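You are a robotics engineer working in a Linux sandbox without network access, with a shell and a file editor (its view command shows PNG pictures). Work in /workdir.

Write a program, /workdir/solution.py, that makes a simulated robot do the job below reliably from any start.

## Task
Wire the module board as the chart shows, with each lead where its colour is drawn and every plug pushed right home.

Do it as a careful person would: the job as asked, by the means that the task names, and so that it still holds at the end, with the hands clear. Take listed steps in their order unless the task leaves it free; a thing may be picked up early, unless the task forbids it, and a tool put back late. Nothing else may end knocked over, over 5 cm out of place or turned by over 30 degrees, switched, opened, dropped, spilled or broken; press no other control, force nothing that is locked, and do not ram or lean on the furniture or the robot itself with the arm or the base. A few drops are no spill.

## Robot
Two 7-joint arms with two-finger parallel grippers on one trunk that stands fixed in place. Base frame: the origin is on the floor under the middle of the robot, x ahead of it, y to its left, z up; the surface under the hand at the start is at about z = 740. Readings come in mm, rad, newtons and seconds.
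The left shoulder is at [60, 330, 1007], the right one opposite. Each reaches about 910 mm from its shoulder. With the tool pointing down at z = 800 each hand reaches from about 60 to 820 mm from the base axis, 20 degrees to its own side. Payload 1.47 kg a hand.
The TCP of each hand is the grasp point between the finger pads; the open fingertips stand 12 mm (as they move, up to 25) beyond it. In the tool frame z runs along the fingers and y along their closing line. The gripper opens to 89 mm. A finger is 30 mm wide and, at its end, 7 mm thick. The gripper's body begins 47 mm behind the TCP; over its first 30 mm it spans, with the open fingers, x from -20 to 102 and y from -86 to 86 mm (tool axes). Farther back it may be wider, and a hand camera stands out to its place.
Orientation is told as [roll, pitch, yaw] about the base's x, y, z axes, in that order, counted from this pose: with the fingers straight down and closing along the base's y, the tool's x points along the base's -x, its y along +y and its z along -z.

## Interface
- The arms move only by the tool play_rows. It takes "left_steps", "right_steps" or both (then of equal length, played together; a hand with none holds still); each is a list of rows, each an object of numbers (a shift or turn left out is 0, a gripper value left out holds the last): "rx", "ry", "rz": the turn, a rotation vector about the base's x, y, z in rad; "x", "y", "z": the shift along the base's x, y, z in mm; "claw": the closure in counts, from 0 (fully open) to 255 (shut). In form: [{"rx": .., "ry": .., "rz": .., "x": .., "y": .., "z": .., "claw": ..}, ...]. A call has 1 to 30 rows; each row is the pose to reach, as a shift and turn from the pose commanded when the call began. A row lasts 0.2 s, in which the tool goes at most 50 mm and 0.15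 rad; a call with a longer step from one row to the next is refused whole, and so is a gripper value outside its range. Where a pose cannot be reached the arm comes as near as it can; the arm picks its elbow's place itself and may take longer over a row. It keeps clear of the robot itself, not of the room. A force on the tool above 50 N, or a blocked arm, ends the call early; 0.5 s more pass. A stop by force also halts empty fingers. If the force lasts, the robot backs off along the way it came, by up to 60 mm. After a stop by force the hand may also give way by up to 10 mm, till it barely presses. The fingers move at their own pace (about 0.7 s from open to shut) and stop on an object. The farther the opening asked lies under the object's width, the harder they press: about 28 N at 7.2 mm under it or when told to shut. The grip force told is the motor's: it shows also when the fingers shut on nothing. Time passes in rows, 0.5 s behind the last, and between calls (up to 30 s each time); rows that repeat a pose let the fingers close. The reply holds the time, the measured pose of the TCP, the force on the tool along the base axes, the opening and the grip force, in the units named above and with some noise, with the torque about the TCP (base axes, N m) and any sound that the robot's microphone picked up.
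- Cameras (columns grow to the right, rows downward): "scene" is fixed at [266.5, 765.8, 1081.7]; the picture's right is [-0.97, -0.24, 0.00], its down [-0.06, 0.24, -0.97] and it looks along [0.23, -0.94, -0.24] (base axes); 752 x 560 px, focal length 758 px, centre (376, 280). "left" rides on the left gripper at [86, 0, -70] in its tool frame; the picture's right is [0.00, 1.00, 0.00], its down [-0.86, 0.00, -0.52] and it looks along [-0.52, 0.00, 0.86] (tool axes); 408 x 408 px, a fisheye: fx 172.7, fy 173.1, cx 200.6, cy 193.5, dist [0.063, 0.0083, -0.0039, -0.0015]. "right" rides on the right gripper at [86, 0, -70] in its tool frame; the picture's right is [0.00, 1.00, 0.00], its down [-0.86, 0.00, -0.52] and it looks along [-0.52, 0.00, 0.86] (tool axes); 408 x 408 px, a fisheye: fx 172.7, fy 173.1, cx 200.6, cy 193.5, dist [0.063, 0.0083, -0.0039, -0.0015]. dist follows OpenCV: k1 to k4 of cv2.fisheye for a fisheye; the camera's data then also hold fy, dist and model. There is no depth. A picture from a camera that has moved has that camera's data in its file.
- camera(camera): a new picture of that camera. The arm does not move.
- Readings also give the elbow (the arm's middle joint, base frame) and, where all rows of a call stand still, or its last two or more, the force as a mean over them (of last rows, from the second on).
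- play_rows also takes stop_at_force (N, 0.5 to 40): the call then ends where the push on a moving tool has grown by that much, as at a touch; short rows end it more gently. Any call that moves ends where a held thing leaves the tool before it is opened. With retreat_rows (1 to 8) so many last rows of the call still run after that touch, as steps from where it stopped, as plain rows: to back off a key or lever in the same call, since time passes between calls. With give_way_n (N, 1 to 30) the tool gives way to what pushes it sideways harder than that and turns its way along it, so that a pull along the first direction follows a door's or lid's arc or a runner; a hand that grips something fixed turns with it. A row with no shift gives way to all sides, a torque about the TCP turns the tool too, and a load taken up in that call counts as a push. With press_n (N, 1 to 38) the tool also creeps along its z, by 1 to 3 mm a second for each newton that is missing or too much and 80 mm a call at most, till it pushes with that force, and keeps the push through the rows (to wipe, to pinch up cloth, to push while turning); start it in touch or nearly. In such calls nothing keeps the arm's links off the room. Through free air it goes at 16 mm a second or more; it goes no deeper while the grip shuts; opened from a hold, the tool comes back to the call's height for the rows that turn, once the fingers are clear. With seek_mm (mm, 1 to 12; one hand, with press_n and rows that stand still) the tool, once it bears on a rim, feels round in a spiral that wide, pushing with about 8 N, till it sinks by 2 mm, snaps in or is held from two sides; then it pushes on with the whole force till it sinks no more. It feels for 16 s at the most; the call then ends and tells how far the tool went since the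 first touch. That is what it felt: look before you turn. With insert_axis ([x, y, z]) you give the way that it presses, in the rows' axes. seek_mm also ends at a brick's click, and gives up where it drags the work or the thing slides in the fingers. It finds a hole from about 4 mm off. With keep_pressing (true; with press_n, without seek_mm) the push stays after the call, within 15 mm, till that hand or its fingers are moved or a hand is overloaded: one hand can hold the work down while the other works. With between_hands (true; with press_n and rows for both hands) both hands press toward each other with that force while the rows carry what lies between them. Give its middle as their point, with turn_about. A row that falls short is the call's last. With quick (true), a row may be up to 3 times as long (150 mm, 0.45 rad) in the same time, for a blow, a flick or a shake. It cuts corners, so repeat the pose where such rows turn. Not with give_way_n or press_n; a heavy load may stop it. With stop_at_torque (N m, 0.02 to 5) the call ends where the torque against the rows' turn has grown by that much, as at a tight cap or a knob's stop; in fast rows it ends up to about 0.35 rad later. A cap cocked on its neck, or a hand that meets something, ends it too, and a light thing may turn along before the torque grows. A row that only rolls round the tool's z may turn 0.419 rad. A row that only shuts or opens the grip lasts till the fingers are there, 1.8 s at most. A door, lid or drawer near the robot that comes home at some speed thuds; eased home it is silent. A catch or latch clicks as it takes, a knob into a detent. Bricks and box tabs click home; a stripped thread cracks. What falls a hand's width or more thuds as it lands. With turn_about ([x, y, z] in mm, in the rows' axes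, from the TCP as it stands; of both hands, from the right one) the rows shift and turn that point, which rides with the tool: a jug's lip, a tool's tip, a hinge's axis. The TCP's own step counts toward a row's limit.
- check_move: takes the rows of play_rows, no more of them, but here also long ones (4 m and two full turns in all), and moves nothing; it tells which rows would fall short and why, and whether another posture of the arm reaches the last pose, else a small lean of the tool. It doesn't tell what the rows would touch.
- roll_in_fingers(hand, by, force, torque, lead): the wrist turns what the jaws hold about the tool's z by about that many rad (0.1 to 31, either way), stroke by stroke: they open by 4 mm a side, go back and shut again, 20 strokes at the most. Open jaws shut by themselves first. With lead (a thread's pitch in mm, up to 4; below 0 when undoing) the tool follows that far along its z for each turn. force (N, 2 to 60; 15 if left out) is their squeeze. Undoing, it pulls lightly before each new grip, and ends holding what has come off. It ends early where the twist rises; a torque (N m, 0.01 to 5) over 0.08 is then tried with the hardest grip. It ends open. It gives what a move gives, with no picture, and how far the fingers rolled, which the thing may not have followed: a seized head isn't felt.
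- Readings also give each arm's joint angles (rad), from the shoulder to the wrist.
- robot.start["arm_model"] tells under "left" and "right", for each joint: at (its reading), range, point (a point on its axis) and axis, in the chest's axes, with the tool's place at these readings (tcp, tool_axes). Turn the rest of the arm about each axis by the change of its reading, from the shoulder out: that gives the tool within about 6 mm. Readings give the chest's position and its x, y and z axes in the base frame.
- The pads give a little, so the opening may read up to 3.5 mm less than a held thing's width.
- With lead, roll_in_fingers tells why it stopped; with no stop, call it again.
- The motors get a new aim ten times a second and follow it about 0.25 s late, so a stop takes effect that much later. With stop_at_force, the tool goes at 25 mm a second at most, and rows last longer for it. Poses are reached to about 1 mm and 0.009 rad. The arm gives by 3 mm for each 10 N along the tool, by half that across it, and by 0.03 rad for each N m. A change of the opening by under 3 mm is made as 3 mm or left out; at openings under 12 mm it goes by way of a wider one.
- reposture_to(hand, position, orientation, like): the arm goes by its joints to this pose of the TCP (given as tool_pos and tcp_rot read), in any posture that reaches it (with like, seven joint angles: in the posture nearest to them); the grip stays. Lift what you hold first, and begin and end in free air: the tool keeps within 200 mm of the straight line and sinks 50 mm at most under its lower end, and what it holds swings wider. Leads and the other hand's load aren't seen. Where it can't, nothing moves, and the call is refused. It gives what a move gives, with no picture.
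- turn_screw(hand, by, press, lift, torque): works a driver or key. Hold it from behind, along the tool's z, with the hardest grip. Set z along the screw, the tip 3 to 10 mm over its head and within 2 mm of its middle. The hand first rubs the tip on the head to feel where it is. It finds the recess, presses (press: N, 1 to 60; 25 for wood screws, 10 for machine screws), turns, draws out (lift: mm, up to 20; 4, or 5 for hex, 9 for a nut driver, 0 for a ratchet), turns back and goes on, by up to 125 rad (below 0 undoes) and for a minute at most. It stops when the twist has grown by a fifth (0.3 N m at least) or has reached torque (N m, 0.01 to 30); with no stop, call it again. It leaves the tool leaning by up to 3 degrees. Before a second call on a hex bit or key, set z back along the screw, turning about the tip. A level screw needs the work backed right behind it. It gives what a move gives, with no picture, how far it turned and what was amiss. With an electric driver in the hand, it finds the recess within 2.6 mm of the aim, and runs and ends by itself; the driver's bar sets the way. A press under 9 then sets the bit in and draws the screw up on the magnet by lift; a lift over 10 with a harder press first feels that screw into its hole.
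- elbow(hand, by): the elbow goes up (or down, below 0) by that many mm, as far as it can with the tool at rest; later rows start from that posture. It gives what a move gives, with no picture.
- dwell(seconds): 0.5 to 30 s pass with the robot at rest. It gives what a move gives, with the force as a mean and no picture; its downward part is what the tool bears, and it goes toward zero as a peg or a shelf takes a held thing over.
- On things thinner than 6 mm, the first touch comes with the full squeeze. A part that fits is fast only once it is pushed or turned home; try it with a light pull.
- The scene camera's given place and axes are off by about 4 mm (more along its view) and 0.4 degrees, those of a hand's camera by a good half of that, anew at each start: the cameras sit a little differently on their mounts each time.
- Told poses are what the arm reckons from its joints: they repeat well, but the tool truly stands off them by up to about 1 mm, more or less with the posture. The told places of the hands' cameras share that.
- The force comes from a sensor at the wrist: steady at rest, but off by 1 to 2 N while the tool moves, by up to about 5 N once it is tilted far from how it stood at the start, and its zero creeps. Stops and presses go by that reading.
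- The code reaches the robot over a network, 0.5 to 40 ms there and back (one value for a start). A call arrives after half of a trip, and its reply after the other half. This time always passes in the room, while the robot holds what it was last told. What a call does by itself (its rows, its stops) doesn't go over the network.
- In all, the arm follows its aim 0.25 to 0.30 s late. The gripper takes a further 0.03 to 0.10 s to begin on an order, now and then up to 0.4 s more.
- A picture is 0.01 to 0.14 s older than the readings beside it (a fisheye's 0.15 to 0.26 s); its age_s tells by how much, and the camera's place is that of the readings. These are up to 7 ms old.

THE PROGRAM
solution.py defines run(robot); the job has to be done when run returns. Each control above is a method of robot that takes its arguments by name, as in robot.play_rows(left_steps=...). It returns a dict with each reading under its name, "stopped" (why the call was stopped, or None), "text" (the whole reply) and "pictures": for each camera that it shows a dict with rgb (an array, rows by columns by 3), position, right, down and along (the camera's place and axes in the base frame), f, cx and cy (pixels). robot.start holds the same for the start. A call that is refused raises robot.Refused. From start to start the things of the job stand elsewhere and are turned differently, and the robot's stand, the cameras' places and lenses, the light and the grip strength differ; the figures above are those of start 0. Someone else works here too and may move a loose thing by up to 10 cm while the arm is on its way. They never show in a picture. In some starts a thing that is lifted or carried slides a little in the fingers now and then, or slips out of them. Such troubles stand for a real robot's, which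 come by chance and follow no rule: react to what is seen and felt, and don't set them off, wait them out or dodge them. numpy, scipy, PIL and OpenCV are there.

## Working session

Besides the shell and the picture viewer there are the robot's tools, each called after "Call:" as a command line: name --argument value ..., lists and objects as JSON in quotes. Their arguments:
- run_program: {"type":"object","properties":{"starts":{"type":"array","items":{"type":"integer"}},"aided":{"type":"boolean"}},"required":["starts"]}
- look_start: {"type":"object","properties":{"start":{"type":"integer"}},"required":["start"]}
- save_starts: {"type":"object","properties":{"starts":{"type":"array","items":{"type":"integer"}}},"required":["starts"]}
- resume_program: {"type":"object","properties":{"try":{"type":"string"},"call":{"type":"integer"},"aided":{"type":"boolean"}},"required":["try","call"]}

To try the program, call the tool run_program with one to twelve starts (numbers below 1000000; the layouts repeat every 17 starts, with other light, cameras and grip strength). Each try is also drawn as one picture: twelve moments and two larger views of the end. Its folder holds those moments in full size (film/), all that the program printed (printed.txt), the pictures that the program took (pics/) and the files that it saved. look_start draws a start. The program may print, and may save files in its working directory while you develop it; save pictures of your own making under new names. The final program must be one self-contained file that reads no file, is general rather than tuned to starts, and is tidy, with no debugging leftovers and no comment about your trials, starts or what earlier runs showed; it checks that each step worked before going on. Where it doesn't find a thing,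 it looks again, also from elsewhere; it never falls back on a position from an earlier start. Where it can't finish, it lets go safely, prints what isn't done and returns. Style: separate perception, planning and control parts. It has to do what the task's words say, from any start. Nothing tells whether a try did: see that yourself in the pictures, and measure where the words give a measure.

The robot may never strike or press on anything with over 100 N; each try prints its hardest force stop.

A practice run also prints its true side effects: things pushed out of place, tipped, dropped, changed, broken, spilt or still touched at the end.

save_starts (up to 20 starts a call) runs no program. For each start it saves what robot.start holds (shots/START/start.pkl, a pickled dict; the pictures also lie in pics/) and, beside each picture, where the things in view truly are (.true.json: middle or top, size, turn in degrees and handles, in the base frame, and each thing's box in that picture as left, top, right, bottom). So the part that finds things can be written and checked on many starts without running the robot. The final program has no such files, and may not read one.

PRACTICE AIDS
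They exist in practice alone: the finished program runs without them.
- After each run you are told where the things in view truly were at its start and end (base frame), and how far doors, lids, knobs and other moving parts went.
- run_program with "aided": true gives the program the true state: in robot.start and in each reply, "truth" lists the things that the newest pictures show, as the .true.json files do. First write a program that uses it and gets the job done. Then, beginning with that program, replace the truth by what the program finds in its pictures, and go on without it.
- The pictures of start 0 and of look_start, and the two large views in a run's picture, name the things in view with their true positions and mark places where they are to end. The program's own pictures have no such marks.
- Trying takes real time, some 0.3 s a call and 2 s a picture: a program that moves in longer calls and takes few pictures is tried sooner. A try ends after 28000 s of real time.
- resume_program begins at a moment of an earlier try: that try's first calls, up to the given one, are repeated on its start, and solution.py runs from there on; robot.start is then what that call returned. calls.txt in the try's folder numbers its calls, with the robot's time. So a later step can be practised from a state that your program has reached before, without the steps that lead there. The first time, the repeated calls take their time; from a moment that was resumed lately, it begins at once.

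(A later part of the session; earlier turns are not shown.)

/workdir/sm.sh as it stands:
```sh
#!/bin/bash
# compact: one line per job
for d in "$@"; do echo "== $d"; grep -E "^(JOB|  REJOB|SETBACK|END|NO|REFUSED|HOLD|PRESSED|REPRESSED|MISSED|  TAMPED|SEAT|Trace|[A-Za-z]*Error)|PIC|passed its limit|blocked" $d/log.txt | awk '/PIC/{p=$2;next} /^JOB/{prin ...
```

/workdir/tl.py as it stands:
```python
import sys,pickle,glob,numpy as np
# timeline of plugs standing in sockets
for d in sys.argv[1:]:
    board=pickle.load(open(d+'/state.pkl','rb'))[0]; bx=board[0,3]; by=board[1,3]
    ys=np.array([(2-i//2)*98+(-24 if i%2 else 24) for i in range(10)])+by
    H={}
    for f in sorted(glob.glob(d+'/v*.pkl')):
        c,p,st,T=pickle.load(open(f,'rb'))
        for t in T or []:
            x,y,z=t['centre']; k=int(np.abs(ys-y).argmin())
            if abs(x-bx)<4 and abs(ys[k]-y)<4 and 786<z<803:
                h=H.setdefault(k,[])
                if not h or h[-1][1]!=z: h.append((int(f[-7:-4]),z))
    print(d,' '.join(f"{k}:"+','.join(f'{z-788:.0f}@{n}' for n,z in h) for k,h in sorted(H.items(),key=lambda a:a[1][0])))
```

Call:
run_program --starts '[2,4,10,13]' --aided true

```text
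start 2: the program ran to its end; ended at 896 s after 611 calls; force stops 0; side effects: none; picture: runs/025_start2/film.png
truly, at the start (base frame, mm): red lead middle [382.0, 270.0, 743.0]; red plug middle [485.0, 275.0, 747.0], turned -100.0 degrees; red plug middle [477.0, 230.0, 747.0], turned -100.0 degrees; yellow lead middle [361.0, -34.0, 743.0]; yellow plug middle [462.0, -11.0, 747.0], turned -91.0 degrees; yellow plug middle [462.0, -57.0, 747.0], turned -90.0 degrees; green lead middle [332.0, -157.0, 743.0]; green plug middle [427.0, -119.0, 747.0], turned -81.0 degrees; green plug middle [434.0, -164.0, 747.0], turned -81.0 degrees; black lead middle [370.0, 178.0, 743.0]; black plug middle [472.0, 181.0, 747.0], turned -101.0 degrees; black plug middle [463.0, 136.0, 747.0], turned -101.0 degrees; blue lead middle [406.0, 13.0, 744.0]; blue plug middle [480.0, 84.0, 747.0], turned -59.0 degrees; blue plug middle [504.0, 44.0, 747.0], turned -60.0 degrees; spacer pillar middle [397.0, 575.0, 762.0], turned -90.0 degrees
truly, at the end (base frame, mm): red lead middle [605.0, 250.0, 813.0]; red plug middle [602.0, 270.0, 788.0], turned 60.0 degrees; red plug middle [602.0, 172.0, 788.0], turned 30.0 degrees; yellow lead middle [622.0, 146.0, 864.0]; yellow plug middle [602.0, 222.0, 788.0], turned 107.0 degrees; yellow plug middle [602.0, 74.0, 788.0], turned 90.0 degrees; green lead middle [610.0, -61.0, 818.0]; green plug middle [602.0, -122.0, 788.0], turned 75.0 degrees; green plug middle [602.0, 26.0, 789.0], turned -3.0 degrees; black lead middle [635.0, -127.0, 876.0]; black plug middle [602.0, -170.0, 788.0], turned 76.0 degrees; black plug middle [602.0, -72.0, 789.0], turned 76.0 degrees; blue lead middle [631.0, 52.0, 851.0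]; blue plug middle [602.0, 124.0, 788.0], turned 91.0 degrees; blue plug middle [602.0, -24.0, 788.0], turned 90.0 degrees; spacer pillar middle [397.0, 575.0, 762.0], turned -90.0 degrees
The board is wired.

start 4: the program ran to its end; ended at 1527 s after 999 calls; force stops 0; side effects: none; picture: runs/025_start4/film.png
truly, at the start (base frame, mm): red lead middle [377.0, 221.0, 743.0]; red plug middle [468.0, 271.0, 747.0], turned -74.0 degrees; red plug middle [480.0, 227.0, 747.0], turned -74.0 degrees; yellow lead middle [455.0, -105.0, 743.0]; yellow plug middle [533.0, -38.0, 747.0], turned -63.0 degrees; yellow plug middle [555.0, -79.0, 747.0], turned -63.0 degrees; green lead middle [374.0, -147.0, 744.0]; green plug middle [469.0, -106.0, 747.0], turned -80.0 degrees; green plug middle [477.0, -151.0, 747.0], turned -79.0 degrees; black lead middle [429.0, 194.0, 744.0]; black plug middle [530.0, 176.0, 747.0], turned -113.0 degrees; black plug middle [512.0, 134.0, 747.0], turned -113.0 degrees; blue lead middle [462.0, 30.0, 743.0]; blue plug middle [560.0, 60.0, 747.0], turned -86.0 degrees; blue plug middle [563.0, 14.0, 747.0], turned -86.0 degrees; spacer pillar middle [447.0, 575.0, 762.0], turned -90.0 degrees
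truly, at the end (base frame, mm): red lead middle [651.0, 149.0, 810.0]; red plug middle [652.0, 268.0, 795.0], turned 169.0 degrees; red plug middle [586.0, 25.0, 752.0], turned -97.0 degrees; yellow lead middle [659.0, 143.0, 877.0]; yellow plug middle [652.0, 222.0, 788.0], turned 73.0 degrees; yellow plug middle [652.0, 74.0, 788.0], turned -2.0 degrees; green lead middle [694.0, -44.0, 856.0]; green plug middle [652.0, -122.0, 788.0], turned 120.0 degrees; green plug middle [652.0, 26.0, 788.0], turned 103.0 degrees; black lead middle [656.0, -120.0, 817.0]; black plug middle [652.0, -170.0, 788.0], turned -90.0 degrees; black plug middle [652.0, -72.0, 788.0], turned 1.0 degrees; blue lead middle [661.0, 76.0, 862.0]; blue plug middle [652.0, 124.0, 790.0], turned 76.0 degrees; blue plug middle [652.0, -24.0, 789.0], turned 90.0 degrees; spacer pillar middle [447.0, 575.0, 762.0], turned -90.0 degrees
The wiring is not finished: debug time limit

start 10: the program ran to its end; ended at 881 s after 577 calls; force stops 0; side effects: none; picture: runs/025_start10/film.png
truly, at the start (base frame, mm): red lead middle [473.0, 167.0, 743.0]; red plug middle [573.0, 144.0, 747.0], turned -115.0 degrees; red plug middle [554.0, 103.0, 747.0], turned -115.0 degrees; yellow lead middle [476.0, -155.0, 743.0]; yellow plug middle [576.0, -180.0, 747.0], turned -116.0 degrees; yellow plug middle [556.0, -219.0, 747.0], turned -117.0 degrees; green lead middle [456.0, -314.0, 743.0]; green plug middle [557.0, -296.0, 747.0], turned -93.0 degrees; green plug middle [555.0, -342.0, 747.0], turned -93.0 degrees; black lead middle [478.0, -18.0, 743.0]; black plug middle [565.0, 36.0, 747.0], turned -70.0 degrees; black plug middle [581.0, -7.0, 747.0], turned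 -72.0 degrees; blue lead middle [505.0, -57.0, 745.0]; blue plug middle [613.0, -66.0, 747.0], turned -102.0 degrees; blue plug middle [588.0, -111.0, 747.0], turned -108.0 degrees; spacer pillar middle [497.0, 425.0, 762.0], turned -90.0 degrees
truly, at the end (base frame, mm): red lead middle [711.0, 101.0, 813.0]; red plug middle [702.0, 120.0, 788.0], turned 92.0 degrees; red plug middle [702.0, 22.0, 788.0], turned 3.0 degrees; yellow lead middle [744.0, -14.0, 836.0]; yellow plug middle [702.0, -76.0, 788.0], turned 90.0 degrees; yellow plug middle [702.0, 72.0, 788.0], turned 1.0 degrees; green lead middle [742.0, -197.0, 864.0]; green plug middle [702.0, -272.0, 788.0], turned 90.0 degrees; green plug middle [702.0, -124.0, 788.0], turned 88.0 degrees; black lead middle [740.0, -276.0, 873.0]; black plug middle [702.0, -320.0, 791.0], turned 90.0 degrees; black plug middle [702.0, -222.0, 788.0], turned 76.0 degrees; blue lead middle [702.0, -120.0, 811.0]; blue plug middle [702.0, -26.0, 788.0], turned -180.0 degrees; blue plug middle [702.0, -174.0, 788.0], turned 89.0 degrees; spacer pillar middle [497.0, 425.0, 762.0], turned -90.0 degrees
The board is wired.

start 13: the program ran to its end; ended at 1219 s after 834 calls; force stops 0; side effects: none; picture: runs/025_start13/film.png
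truly, at the start (base frame, mm): red lead middle [513.0, 314.0, 743.0]; red plug middle [610.0, 281.0, 747.0], turned -122.0 degrees; red plug middle [586.0, 242.0, 747.0], turned -122.0 degrees; yellow lead middle [490.0, -92.0, 745.0]; yellow plug middle [568.0, -31.0, 747.0], turned -64.0 degrees; yellow plug middle [587.0, -56.0, 747.0], turned -60.0 degrees; green lead middle [502.0, -133.0, 743.0]; green plug middle [608.0, -120.0, 747.0], turned -94.0 degrees; green plug middle [596.0, -165.0, 747.0], turned -93.0 degrees; black lead middle [494.0, 123.0, 743.0]; black plug middle [580.0, 179.0, 747.0], turned -70.0 degrees; black plug middle [596.0, 135.0, 747.0], turned -70.0 degrees; blue lead middle [468.0, 38.0, 743.0]; blue plug middle [562.0, 80.0, 747.0], turned -79.0 degrees; blue plug middle [571.0, 35.0, 747.0], turned -78.0 degrees
truly, at the end (base frame, mm): red lead middle [735.0, 224.0, 868.0]; red plug middle [702.0, 270.0, 788.0], turned 106.0 degrees; red plug middle [702.0, 172.0, 788.0], turned 1.0 degrees; yellow lead middle [708.0, 125.0, 821.0]; yellow plug middle [702.0, 222.0, 788.0], turned 180.0 degrees; yellow plug middle [702.0, 74.0, 788.0], turned 91.0 degrees; green lead middle [704.0, -51.0, 805.0]; green plug middle [702.0, -122.0, 788.0], turned 90.0 degrees; green plug middle [702.0, 26.0, 788.0], turned 88.0 degrees; black lead middle [753.0, -131.0, 849.0]; black plug middle [702.0, -170.0, 788.0], turned 76.0 degrees; black plug middle [702.0, -72.0, 788.0], turned 90.0 degrees; blue lead middle [704.0, 66.0, 808.0]; blue plug middle [702.0, 124.0, 788.0], turned 92.0 degrees; blue plug middle [702.0, -24.0, 788.0], turned 2.0 degrees; spacer pillar middle [497.0, 575.0, 762.0], turned -90.0 degrees
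The board is wired.
```

```bash
cd /workdir; W=200 ./sm.sh runs/025_start* | sed -e 's/ | TAMPED/ T/g' -e 's/|OK \[[^]]*\]/OK/' -e 's/ d0 a-1 r0 o30//' -e 's/ a-2 r0 o30//' -e 's/ lean30//'; python3 tl.py runs/025_start*
```

```text
== runs/025_start10

#14 t=70 red [-128 246 -29] h-26 p-0 l -> 0 f1 turn206 c3.7 OK T 2.2 10.9 T -0.5 10.9
#21 t=213 red [-79 267 -29] h-178 p-0 l lean22 -> 2 f1 turn-1 c3.2 OK T -0.4 10.9
#26 t=275 green [-148 -194 -29] h-3 p-0 r -> 8 f1 turn-176 c7.7 OK T -1.0 10.9
#31 t=357 green [-108 -146 -25] h-167 p14 r d2 -> 5 f1 turn-12 c1.6 OK T 0.2 10.9
#36 t=439 blue [-113 -9 -29] h-18 p-0 r -> 6 f1 turn-162 c3.4 OK T -0.3 7.7
#41 t=510 blue [-152 -51 -26] h160 p11 r lean22 d0 a-1 r20 o30 -> 3 f1 turn24 c4.5 OK T -0.2 10.9
#46 t=577 yellow [-124 -77 -29] h-24 p-0 r -> 4 f1 turn-156 c3.0 OK T -0.4 10.9
#51 t=647 yellow [-166 59 -27] h-174 p12 l d5 -> 1 f1 turn-5 c0.9 OK T -0.3 11.2
#56 t=722 black [-122 95 -29] h17 p-0 r -> 7 f-14 turn149 c4.6 OK T -0.2 10.9
#61 t=793 black [-99 -166 -27] h159 p10 r d5 -> 9 f1 turn22 c0.9 OK T -0.4 14.1 S0:-0.4/0.71 S1:1.1/0.76 S2:0.2/0.74 S3:0.2/0.74 S4:0.9/0.73 S5:0.6/0.75 S6:0.9/

== runs/025_start13

#14 t=73 blue [-141 31 -29] h11 p-0 l -> 3 f0 turn169 c3.0 OK T -1.9 14.0 T -0.4 11.2
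#21 t=199 blue [-130 64 -24] h-165 p19 l lean22 -> 6 f0 turn-14 c3.8 OK T 0.1 7.6
#26 t=262 red [-92 232 -29] h-32 p-0 l -> 0 f15 turn-133 c2.9 OK T -0.0 10.8
#31 t=323 red [-123 266 -29] h-171 p-0 l -> 2 f0 turn-9 c2.1 OK T -3.0 14.0 T -0.1 11.2
#38 t=446 green [-105 -161 -21] h-159 p23 r d2 -> 8 f0 turn-21 c1.1 |SETBACK the plug is not where it was
#41 t=459 black [-100 90 -29] h20 p-0 l -> 7 f0 turn160 c3.5 OK T -0.6 8.4
#46 t=526 black [-147 -151 -25] h158 p2 r d5 -> 9 f-15 turn7 c1.0 OK T -0.4 11.2
#51 t=592 green [-94 -169 -29] h-7 p-0 r -> 8 f0 turn-173 c2.9 OK T -2.9 14.0 T -0.7 7.6
#58 t=752 green [-93 -127 -23] h173 p20 r d5 -> 5 f0 turn7 c0.8 OK T -0.6 7.6
#65 t=829 yellow
#69 t=870 yellow [-181 -100 -29] h17 p-0 l d0 a-1 r0 o22 -> 4 f0 turn163 c10.9 |PRESSED False True [-0.8 -0.4 0.5] T 1.4 11.2 T -0.6 11.6
#78 t=1134 yellow [-98 71 -24] h161 p21 l d5 -> 1 f0 turn20 c1.0 OK T -0.0 10.8 S0:1.5/0.78 S1:2.0/0.79 S2:0.6/0.78 S3:-0.9/0.5 S4:4.5/0.77 S5:1.2/0.79 S6:0.

== runs/025_start2

#14 t=70 blue [-122 34 -29] h30 p-0 l -> 3 f0 turn150 c3.0 OK T -0.0 10.8
#19 t=135 blue [-96 67 -23] h-150 p21 l d5 -> 6 f0 turn-30 c1.3 OK T -0.5 11.2
#24 t=195 yellow [-136 -109 -29] h-48 p-0 r -> 4 f0 turn-132 c2.8 OK T -0.4 10.8
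#29 t=260 yellow [-47 44 -16] h172 p39 l lean36 -> 1 f15 turn23 c3.4 OK T -0.0 11.2 |NO WAY left [357 153 875] 0
#34 t=329 green [-181 -162 -22] h-150 p18 r -> 8 f0 turn-30 c1.8 |SETBACK the plug is not where it was
#37 t=340 black [-139 87 -29] h-12 p-0 l -> 7 f-15 turn177 c4.4 OK T -0.5 10.8
#42 t=413 black [-103 -145 -26] h149 p18 r d5 -> 9 f-15 turn16 c1.4 OK T -0.0 10.8
#47 t=474 red [-117 226 -29] h-11 p-0 l -> 0 f-30 turn-199 c4.8 OK T 1.5 11.2 T -0.6 10.8
#56 t=625 red
#60 t=655 red [-124 239 -29] h-160 p-0 l -> 2 f30 turn11 c5.1 OK T -0.5 11.2
#65 t=721 green [-182 -161 -22] h-152 p18 r -> 8 f0 turn-28 c3.8 |SETBACK the plug is not where it was
#68 t=732 green [-175 -169 -29] h8 p-0 r -> 8 f-15 turn-203 c3.7 OK T -0.1 10.8
#73 t=796 green [-105 -131 -24] h174 p19 r d5 -> 5 f0 turn6 c0.9 OK T -0.6 10.8 S0:6.1/0.79 S1:8.1/0.63 S2:8.2/0.79 S3:6.5/0.8 S4:7.9/0.83 S5:6.8/0.83 S6:0.8

== runs/025_start4

#14 t=72 red [-173 177 -29] h16 p-0 l d0 a-1 r0 o22 -> 2 f-15 turn149 c4.7 OK T -0.9 10.8
#19 t=150 red [-140 114 -25] h158 p14 l d0 a-1 r19 o30 -> 0 f-30 turn-3 c5.9 |MISSED [0.9 2.2 8.7] 29.9 |SETBACK the plug is not between the fingers
#23 t=176 red [-138 111 -24] h150 p13 l lean36 d5 a4 r0 o30 -> 0 f30 turn60 c12.9 |NO: not found |NO: not found |SETBACK the plug did not find its socket
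#28 t=272 red [-73 63 -21] h177 p25 l d5 -> 0 f-15 turn-12 c1.8 |MISSED [0.5 -0.2 1.2] 29.9 |SETBACK the plug is not between the fingers
#32 t=296 red [-89 67 -29] h-169 p-0 l d0 a-1 FLIP r0 o22 -> 0 f15 turn4 c12.9 OK T -5.6 13.6 |NO PLUG in 0 2.0 |SETBACK the plug did not stay in its socket
#44 t=398 red [0 122 12] h165 p90 l lean22 d5 a-8 r0 o26 -> 0 f-30 turn-15 c3.1 |SETBACK the cord or the arm is held back
#46 t=449 blue [-89 -36 -29] h4 p-0 l -> 6 f-0 turn176 c2.8 OK T -0.8 10.8
#51 t=515 blue [-115 -61 -26] h148 p14 l d0 a-1 r19 o30 -> 3 f-15 turn22 c4.2 |PRESSED False True [-0.3 0.4 2.3] T -0.9 11.2
#56 t=604 green [-184 -155 -29] h10 p-0 r -> 8 f30 turn-160 c3.5 OK T 0.4 10.8
#61 t=678 green [-153 -98 -22] h173 p24 r -> 5 f15 turn22 c2.5 OK T 0.3 11.2
#66 t=743 black [-141 67 -29] h-45 p-0 l -> 7 f-0 turn-135 c3.2 OK T -1.9 14.1 T -0.4 10.8
#73 t=865 black [-152 -164 -24] h180 p11 l d5 -> 9 f-0 turn0 c1.5 OK T -0.6 11.7
#78 t=940 yellow [-117 -88 -29] h26 p-0 l -> 1 f-15 turn139 c4.0 OK T -1.0 10.8 |NO: SNAG [-45 12 38]
#83 t=1016 yellow [-94 117 -23] h175 p23 l d5 -> 4 f-0 turn5 c1.2 OK T -0.7 11.7
#88 t=1076 red [5 227 8] h48 p64 l lean36 d5 a-2 r-9 o30 -> 0 f-0 turn114 c5.2 |SETBACK the plug is not where it was
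#91 t=1098 red [-48 40 -18] h141 p37 l lean44 d0 a-1 r-16 o30 -> 2 f15 turn41 c9.5 |SETBACK the plug slipped out of the fingers
#95 t=1132 red [-79 51 -27] h134 p15 l lean22 d5 -> 2 f-15 turn31 c2.2 |SETBACK the cord or the arm is held back
#99 t=1165 red [-81 51 -24] h135 p23 l d5 -> 2 f-0 turn45 c4.1 |SETBACK the cord or the arm is held back
#103 t=1198 red [-82 51 -23] h134 p25 l lean14 d5 -> 2 f15 turn61 c3.5 |SETBACK the plug did not come up with the hand
#107 t=1225 red [-81 51 -23] h133 p27 l d5 a-2 r-18 o30 -> 2 f-0 turn38 c14.4 |SETBACK the cord or the arm is held back
#111 t=1262 red [1 220 13] h38 p84 l d5 a-2 r-4 o30 -> 0 f-15 turn-13 c15.3 |SETBACK the plug did not come up with the hand
#115 t=1308 red [1 220 14] h79 p86 l d5 -> 0 f-15 turn86 c2.8 |SETBACK the plug did not come up with the hand
#119 t=1347 red [1 220 27] h74 p70 l lean36 d5 -> 0 f-0 turn106 c21.2 |SETBACK the plug is not where it was
#122 t=1365 red [-80 49 -23] h133 p21 l d5 a-2 FLIP r-19 o30 -> 2 f15 turn54 c24.8 |SETBACK the plug slipped out of the fingers
#126 t=1409 red [-65 -25 -24] h180 p18 l d5 -> 2 f-0 turn0 c1.6 |SETBACK the plug is not where it was
#130 t=1422 red [1 219 16] h74 p83 l d0 a-1 r-4 o30 -> 2 f-15 turn51 c27.2 |SETBACK the plug is not where it was
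#133 t=1446 red [-65 -25 -24] h180 p18 l d5 -> 2 f-0 turn0 c1.6 |SETBACK the plug is not where it was
#137 t=1460 red [0 219 16] h74 p84 l d0 a-1 r-4 o30 -> 2 f-15 turn51 c31.4 |SETBACK the plug is not where it was
#140 t=1484 red [-65 -25 -24] h-180 p19 l d5 -> 2 f-0 turn-0 c1.6 |SETBACK the plug is not where it was
#144 t=1497 red [1 219 16] h135 p85 l lean22 d5 a-2 r3 o30 -> 2 f-15 turn69 c36.0 |SETBACK the plug is not where it was |END real=1618

runs/025_start10 0:0@20 2:0@25 8:0@30 5:0@35 6:0@40 3:0@45 4:0@50 1:0@55 7:0@60 9:3@65
runs/025_start13 3:0@20 6:0@25 0:0@30 2:0@37 7:0@45 9:0@50 8:0@57 5:0@62 4:0@77 1:0@82
runs/025_start2 3:0@18 6:0@23 4:0@28 1:0@33 7:1@41 9:0@46 0:0@53 2:0@64 8:0@72 5:1@77
runs/025_start4 2:0@18 0:0@36,1@45,2@98,3@110,4@114,6@118,7@125 6:0@50,1@102 3:0@55,1@94,2@102 8:0@60 5:0@65 7:0@72 9:0@77 1:0@82 4:0@87
```

```bash
cd /workdir && cp -r src old/src_025 && wc -l src/*.py && cat src/p1.py && cat build.py
```

```text
   60 src/dbg.py
  174 src/p1.py
  455 src/p2.py
  446 src/p3.py
  197 src/p4.py
  493 src/p5.py
 1825 total
"""Wire a module board as its chart shows, with every plug pushed home.

The hand cameras are calibrated on the board's sockets and the wiring is read off the chart.
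Each plug is then taken where it lies, stood on its nose and pressed in till it clicks.
Lengths are in mm and angles in rad; a pose is a 4 x 4 matrix in the base frame.
"""
import itertools
from collections import Counter
from dataclasses import dataclass, field, replace
from functools import lru_cache

import cv2
import numpy as np
from scipy.optimize import least_squares
from scipy.spatial.transform import Rotation

# ======================================================================================
# Shapes and geometry
# ======================================================================================

COLOURS = ("red", "yellow", "green", "blue", "black")
SIDES = {"left": 1, "right": -1}
OTHER_SIDE = {"left": "right", "right": "left"}
DEG = np.pi / 180
UP = np.array([0.0, 0.0, 1.0])
FINGERS_DOWN = np.diag([-1.0, 1.0, -1.0])
BENCH_HEIGHT = 740.0

# A plug's frame has its origin in the middle and x toward the nose.
TIP, FRONT, REAR, TAIL = 28.0, 12.0, -18.0, -28.0
BODY_HALF, NOSE_RADIUS, CORD_RADIUS = 7.0, 4.0, 2.0
CORD_LENGTH = 300.0

# The board's frame has its origin amid the row of sockets, x toward the chart and z up.
SOCKETS = np.array([[0.0, (2 - i // 2) * 98 + (-24 if i % 2 else 24), 0.0] for i in range(10)])
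RING_RADIUS = 11.0
BENCH = -36.0
MODULES = np.array([[-26.0, -243.0, BENCH], [84.0, 243.0, -1.0]])
BASE_PLATE = np.array([[-31.0, -265.0, BENCH], [90.0, 265.0, BENCH + 4]])
RAISED_PARTS = np.array([[42.0, -230.0, BENCH], [86.0, 230.0, 32.0]])
WORK_ZONE = np.array([[-330.0, -480.0, BENCH], [75.0, 450.0, 90.0]])

FINGER_END, FINGER_HALF_WIDTH = 25.0, 15.0


def unit(vectors):
    vectors = np.asarray(vectors, float)
    return vectors / (np.linalg.norm(vectors, axis=-1, keepdims=True) + 1e-12)


def wrap(angle):
    return (angle + np.pi) % (2 * np.pi) - np.pi


def rotation(vector):
    return cv2.Rodrigues(np.array(vector, float))[0]


def rotation_vector(matrix):
    return Rotation.from_matrix(matrix).as_rotvec()


def make_pose(position, axes=np.eye(3)):
    pose = np.eye(4)
    pose[:3, :3], pose[:3, 3] = axes, position
    return pose


def aimed(position, heading, pitch=0.0, roll=0.0):
    """The pose whose x axis has this heading and dips by this pitch."""
    axes = rotation([0, 0, heading]) @ rotation([0, pitch, 0]) @ rotation([roll, 0, 0])
    return make_pose(position, axes)


def heading_of(pose):
    return np.arctan2(pose[1, 0], pose[0, 0])


def pitch_of(pose):
    return -np.arcsin(np.clip(pose[2, 0], -1, 1))


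def shifted(pose, shift):
    return make_pose(pose[:3, 3] + shift, pose[:3, :3])


def carried(pose, points):
    """Points given in a pose's frame, in the outer frame."""
    return np.asarray(points, float) @ pose[:3, :3].T + pose[:3, 3]


def within(pose, points):
    """Points of the outer frame, in a pose's frame."""
    return (np.asarray(points, float) - pose[:3, 3]) @ pose[:3, :3]


def distance(a, b):
    return np.linalg.norm(np.asarray(a, float) - b, axis=-1)


def box_distance(points, box):
    """Signed distance of points from a box given by its two corners."""
    beyond = np.maximum(box[0] - points, points - box[1])
    return np.linalg.norm(np.maximum(beyond, 0), axis=-1) + np.minimum(beyond.max(axis=-1), 0)


def prism(corners, y_from, y_to, step=11.0):
    """A grid of points that fills a four-cornered (x, z) outline drawn out along y."""
    a, b, c, d = np.array(corners, float)
    u, v, w = np.meshgrid(*(np.linspace(0, 1, int(np.ceil(length / step)) + 1)
                            for length in (distance(a, b), distance(a, d), abs(y_to - y_from))))
    u, v, w = u.reshape(-1, 1), v.reshape(-1, 1), w.ravel()
    flat = (1 - v) * ((1 - u) * a + u * b) + v * ((1 - u) * d + u * c)
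    return np.column_stack([flat[:, 0], y_from + w * (y_to - y_from), flat[:, 1]])


def block(x_from, x_to, y_from, y_to, z_from, z_to, step=11.0):
    corners = [(x_from, z_from), (x_to, z_from), (x_to, z_to), (x_from, z_to)]
    return prism(corners, y_from, y_to, step)


@lru_cache(maxsize=None)
def hand_parts(gap):
    """The convex parts of a hand at this opening, as points in the tool frame."""
    inner, wide = gap / 2, FINGER_HALF_WIDTH
    finger = [block(-wide, wide, inner, inner + 7, 17, FINGER_END, 5),
              block(-wide, wide, inner, inner + 13, -12, 17, 8),
              block(-13, 13, inner, inner + 22, -28, -12),
              block(-10, 10, 4, inner + 51, -50, -28)]
    return finger + [part * [1, -1, 1] for part in finger] + [
        block(-25, 35, -54, 54, -150, -47, 18),
        block(-56, -30, -15, 15, -118, -80, 15),
        prism([(74, -73), (95, -62), (111, -84), (91, -96)], -12, 12),
        prism([(35, -112), (88, -82), (93, -91), (40, -122)], -5, 5)]


def circle(x, radius, count=8):
    angles = np.arange(count) * 2 * np.pi / count
    return np.column_stack([np.full(count, x), radius * np.cos(angles), radius * np.sin(angles)])


def rounded_square(x, half, corner):
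    flat = half - corner
    return np.array([(x, a * y, b * z) for y, z in ((half, flat), (flat, half))
                     for a in (-1, 1) for b in (-1, 1)])


PLUG_PARTS = (np.vstack([rounded_square(x, BODY_HALF, 1.5) for x in (REAR, FRONT)]),
              np.vstack([circle(FRONT, NOSE_RADIUS), circle(TIP, NOSE_RADIUS)]),
              np.vstack([circle(REAR, NOSE_RADIUS), circle(TAIL, 2.5)]),
              np.vstack([circle(TAIL, CORD_RADIUS), circle(TAIL - 9, CORD_RADIUS)]))


@dataclass(eq=False)
class Plug:
    colour: str
    pose: np.ndarray
    match: float = 1.0

    @property
    def middle(self):
        return self.pose[:3, 3]

    @property
    def axis(self):
        return self.pose[:3, 0]


class Unfinished(Exception):
    """The job cannot be carried on."""


class Setback(Exception):
    """A step went wrong in a way that a new attempt may mend."""
import sys,glob,re
final='final' in sys.argv
out=''
for f in sorted(glob.glob('/workdir/src/p[0-9].py')):
    out+=open(f).read()
if final:
    out=''.join(l for l in out.splitlines(True) if '#DBG' not in l)
else:
    out+=open('/workdir/src/dbg.py').read()
open('/workdir/sol.py','w').write(out)
if 'put' in sys.argv or final: open('/workdir/solution.py','w').write(out)
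```

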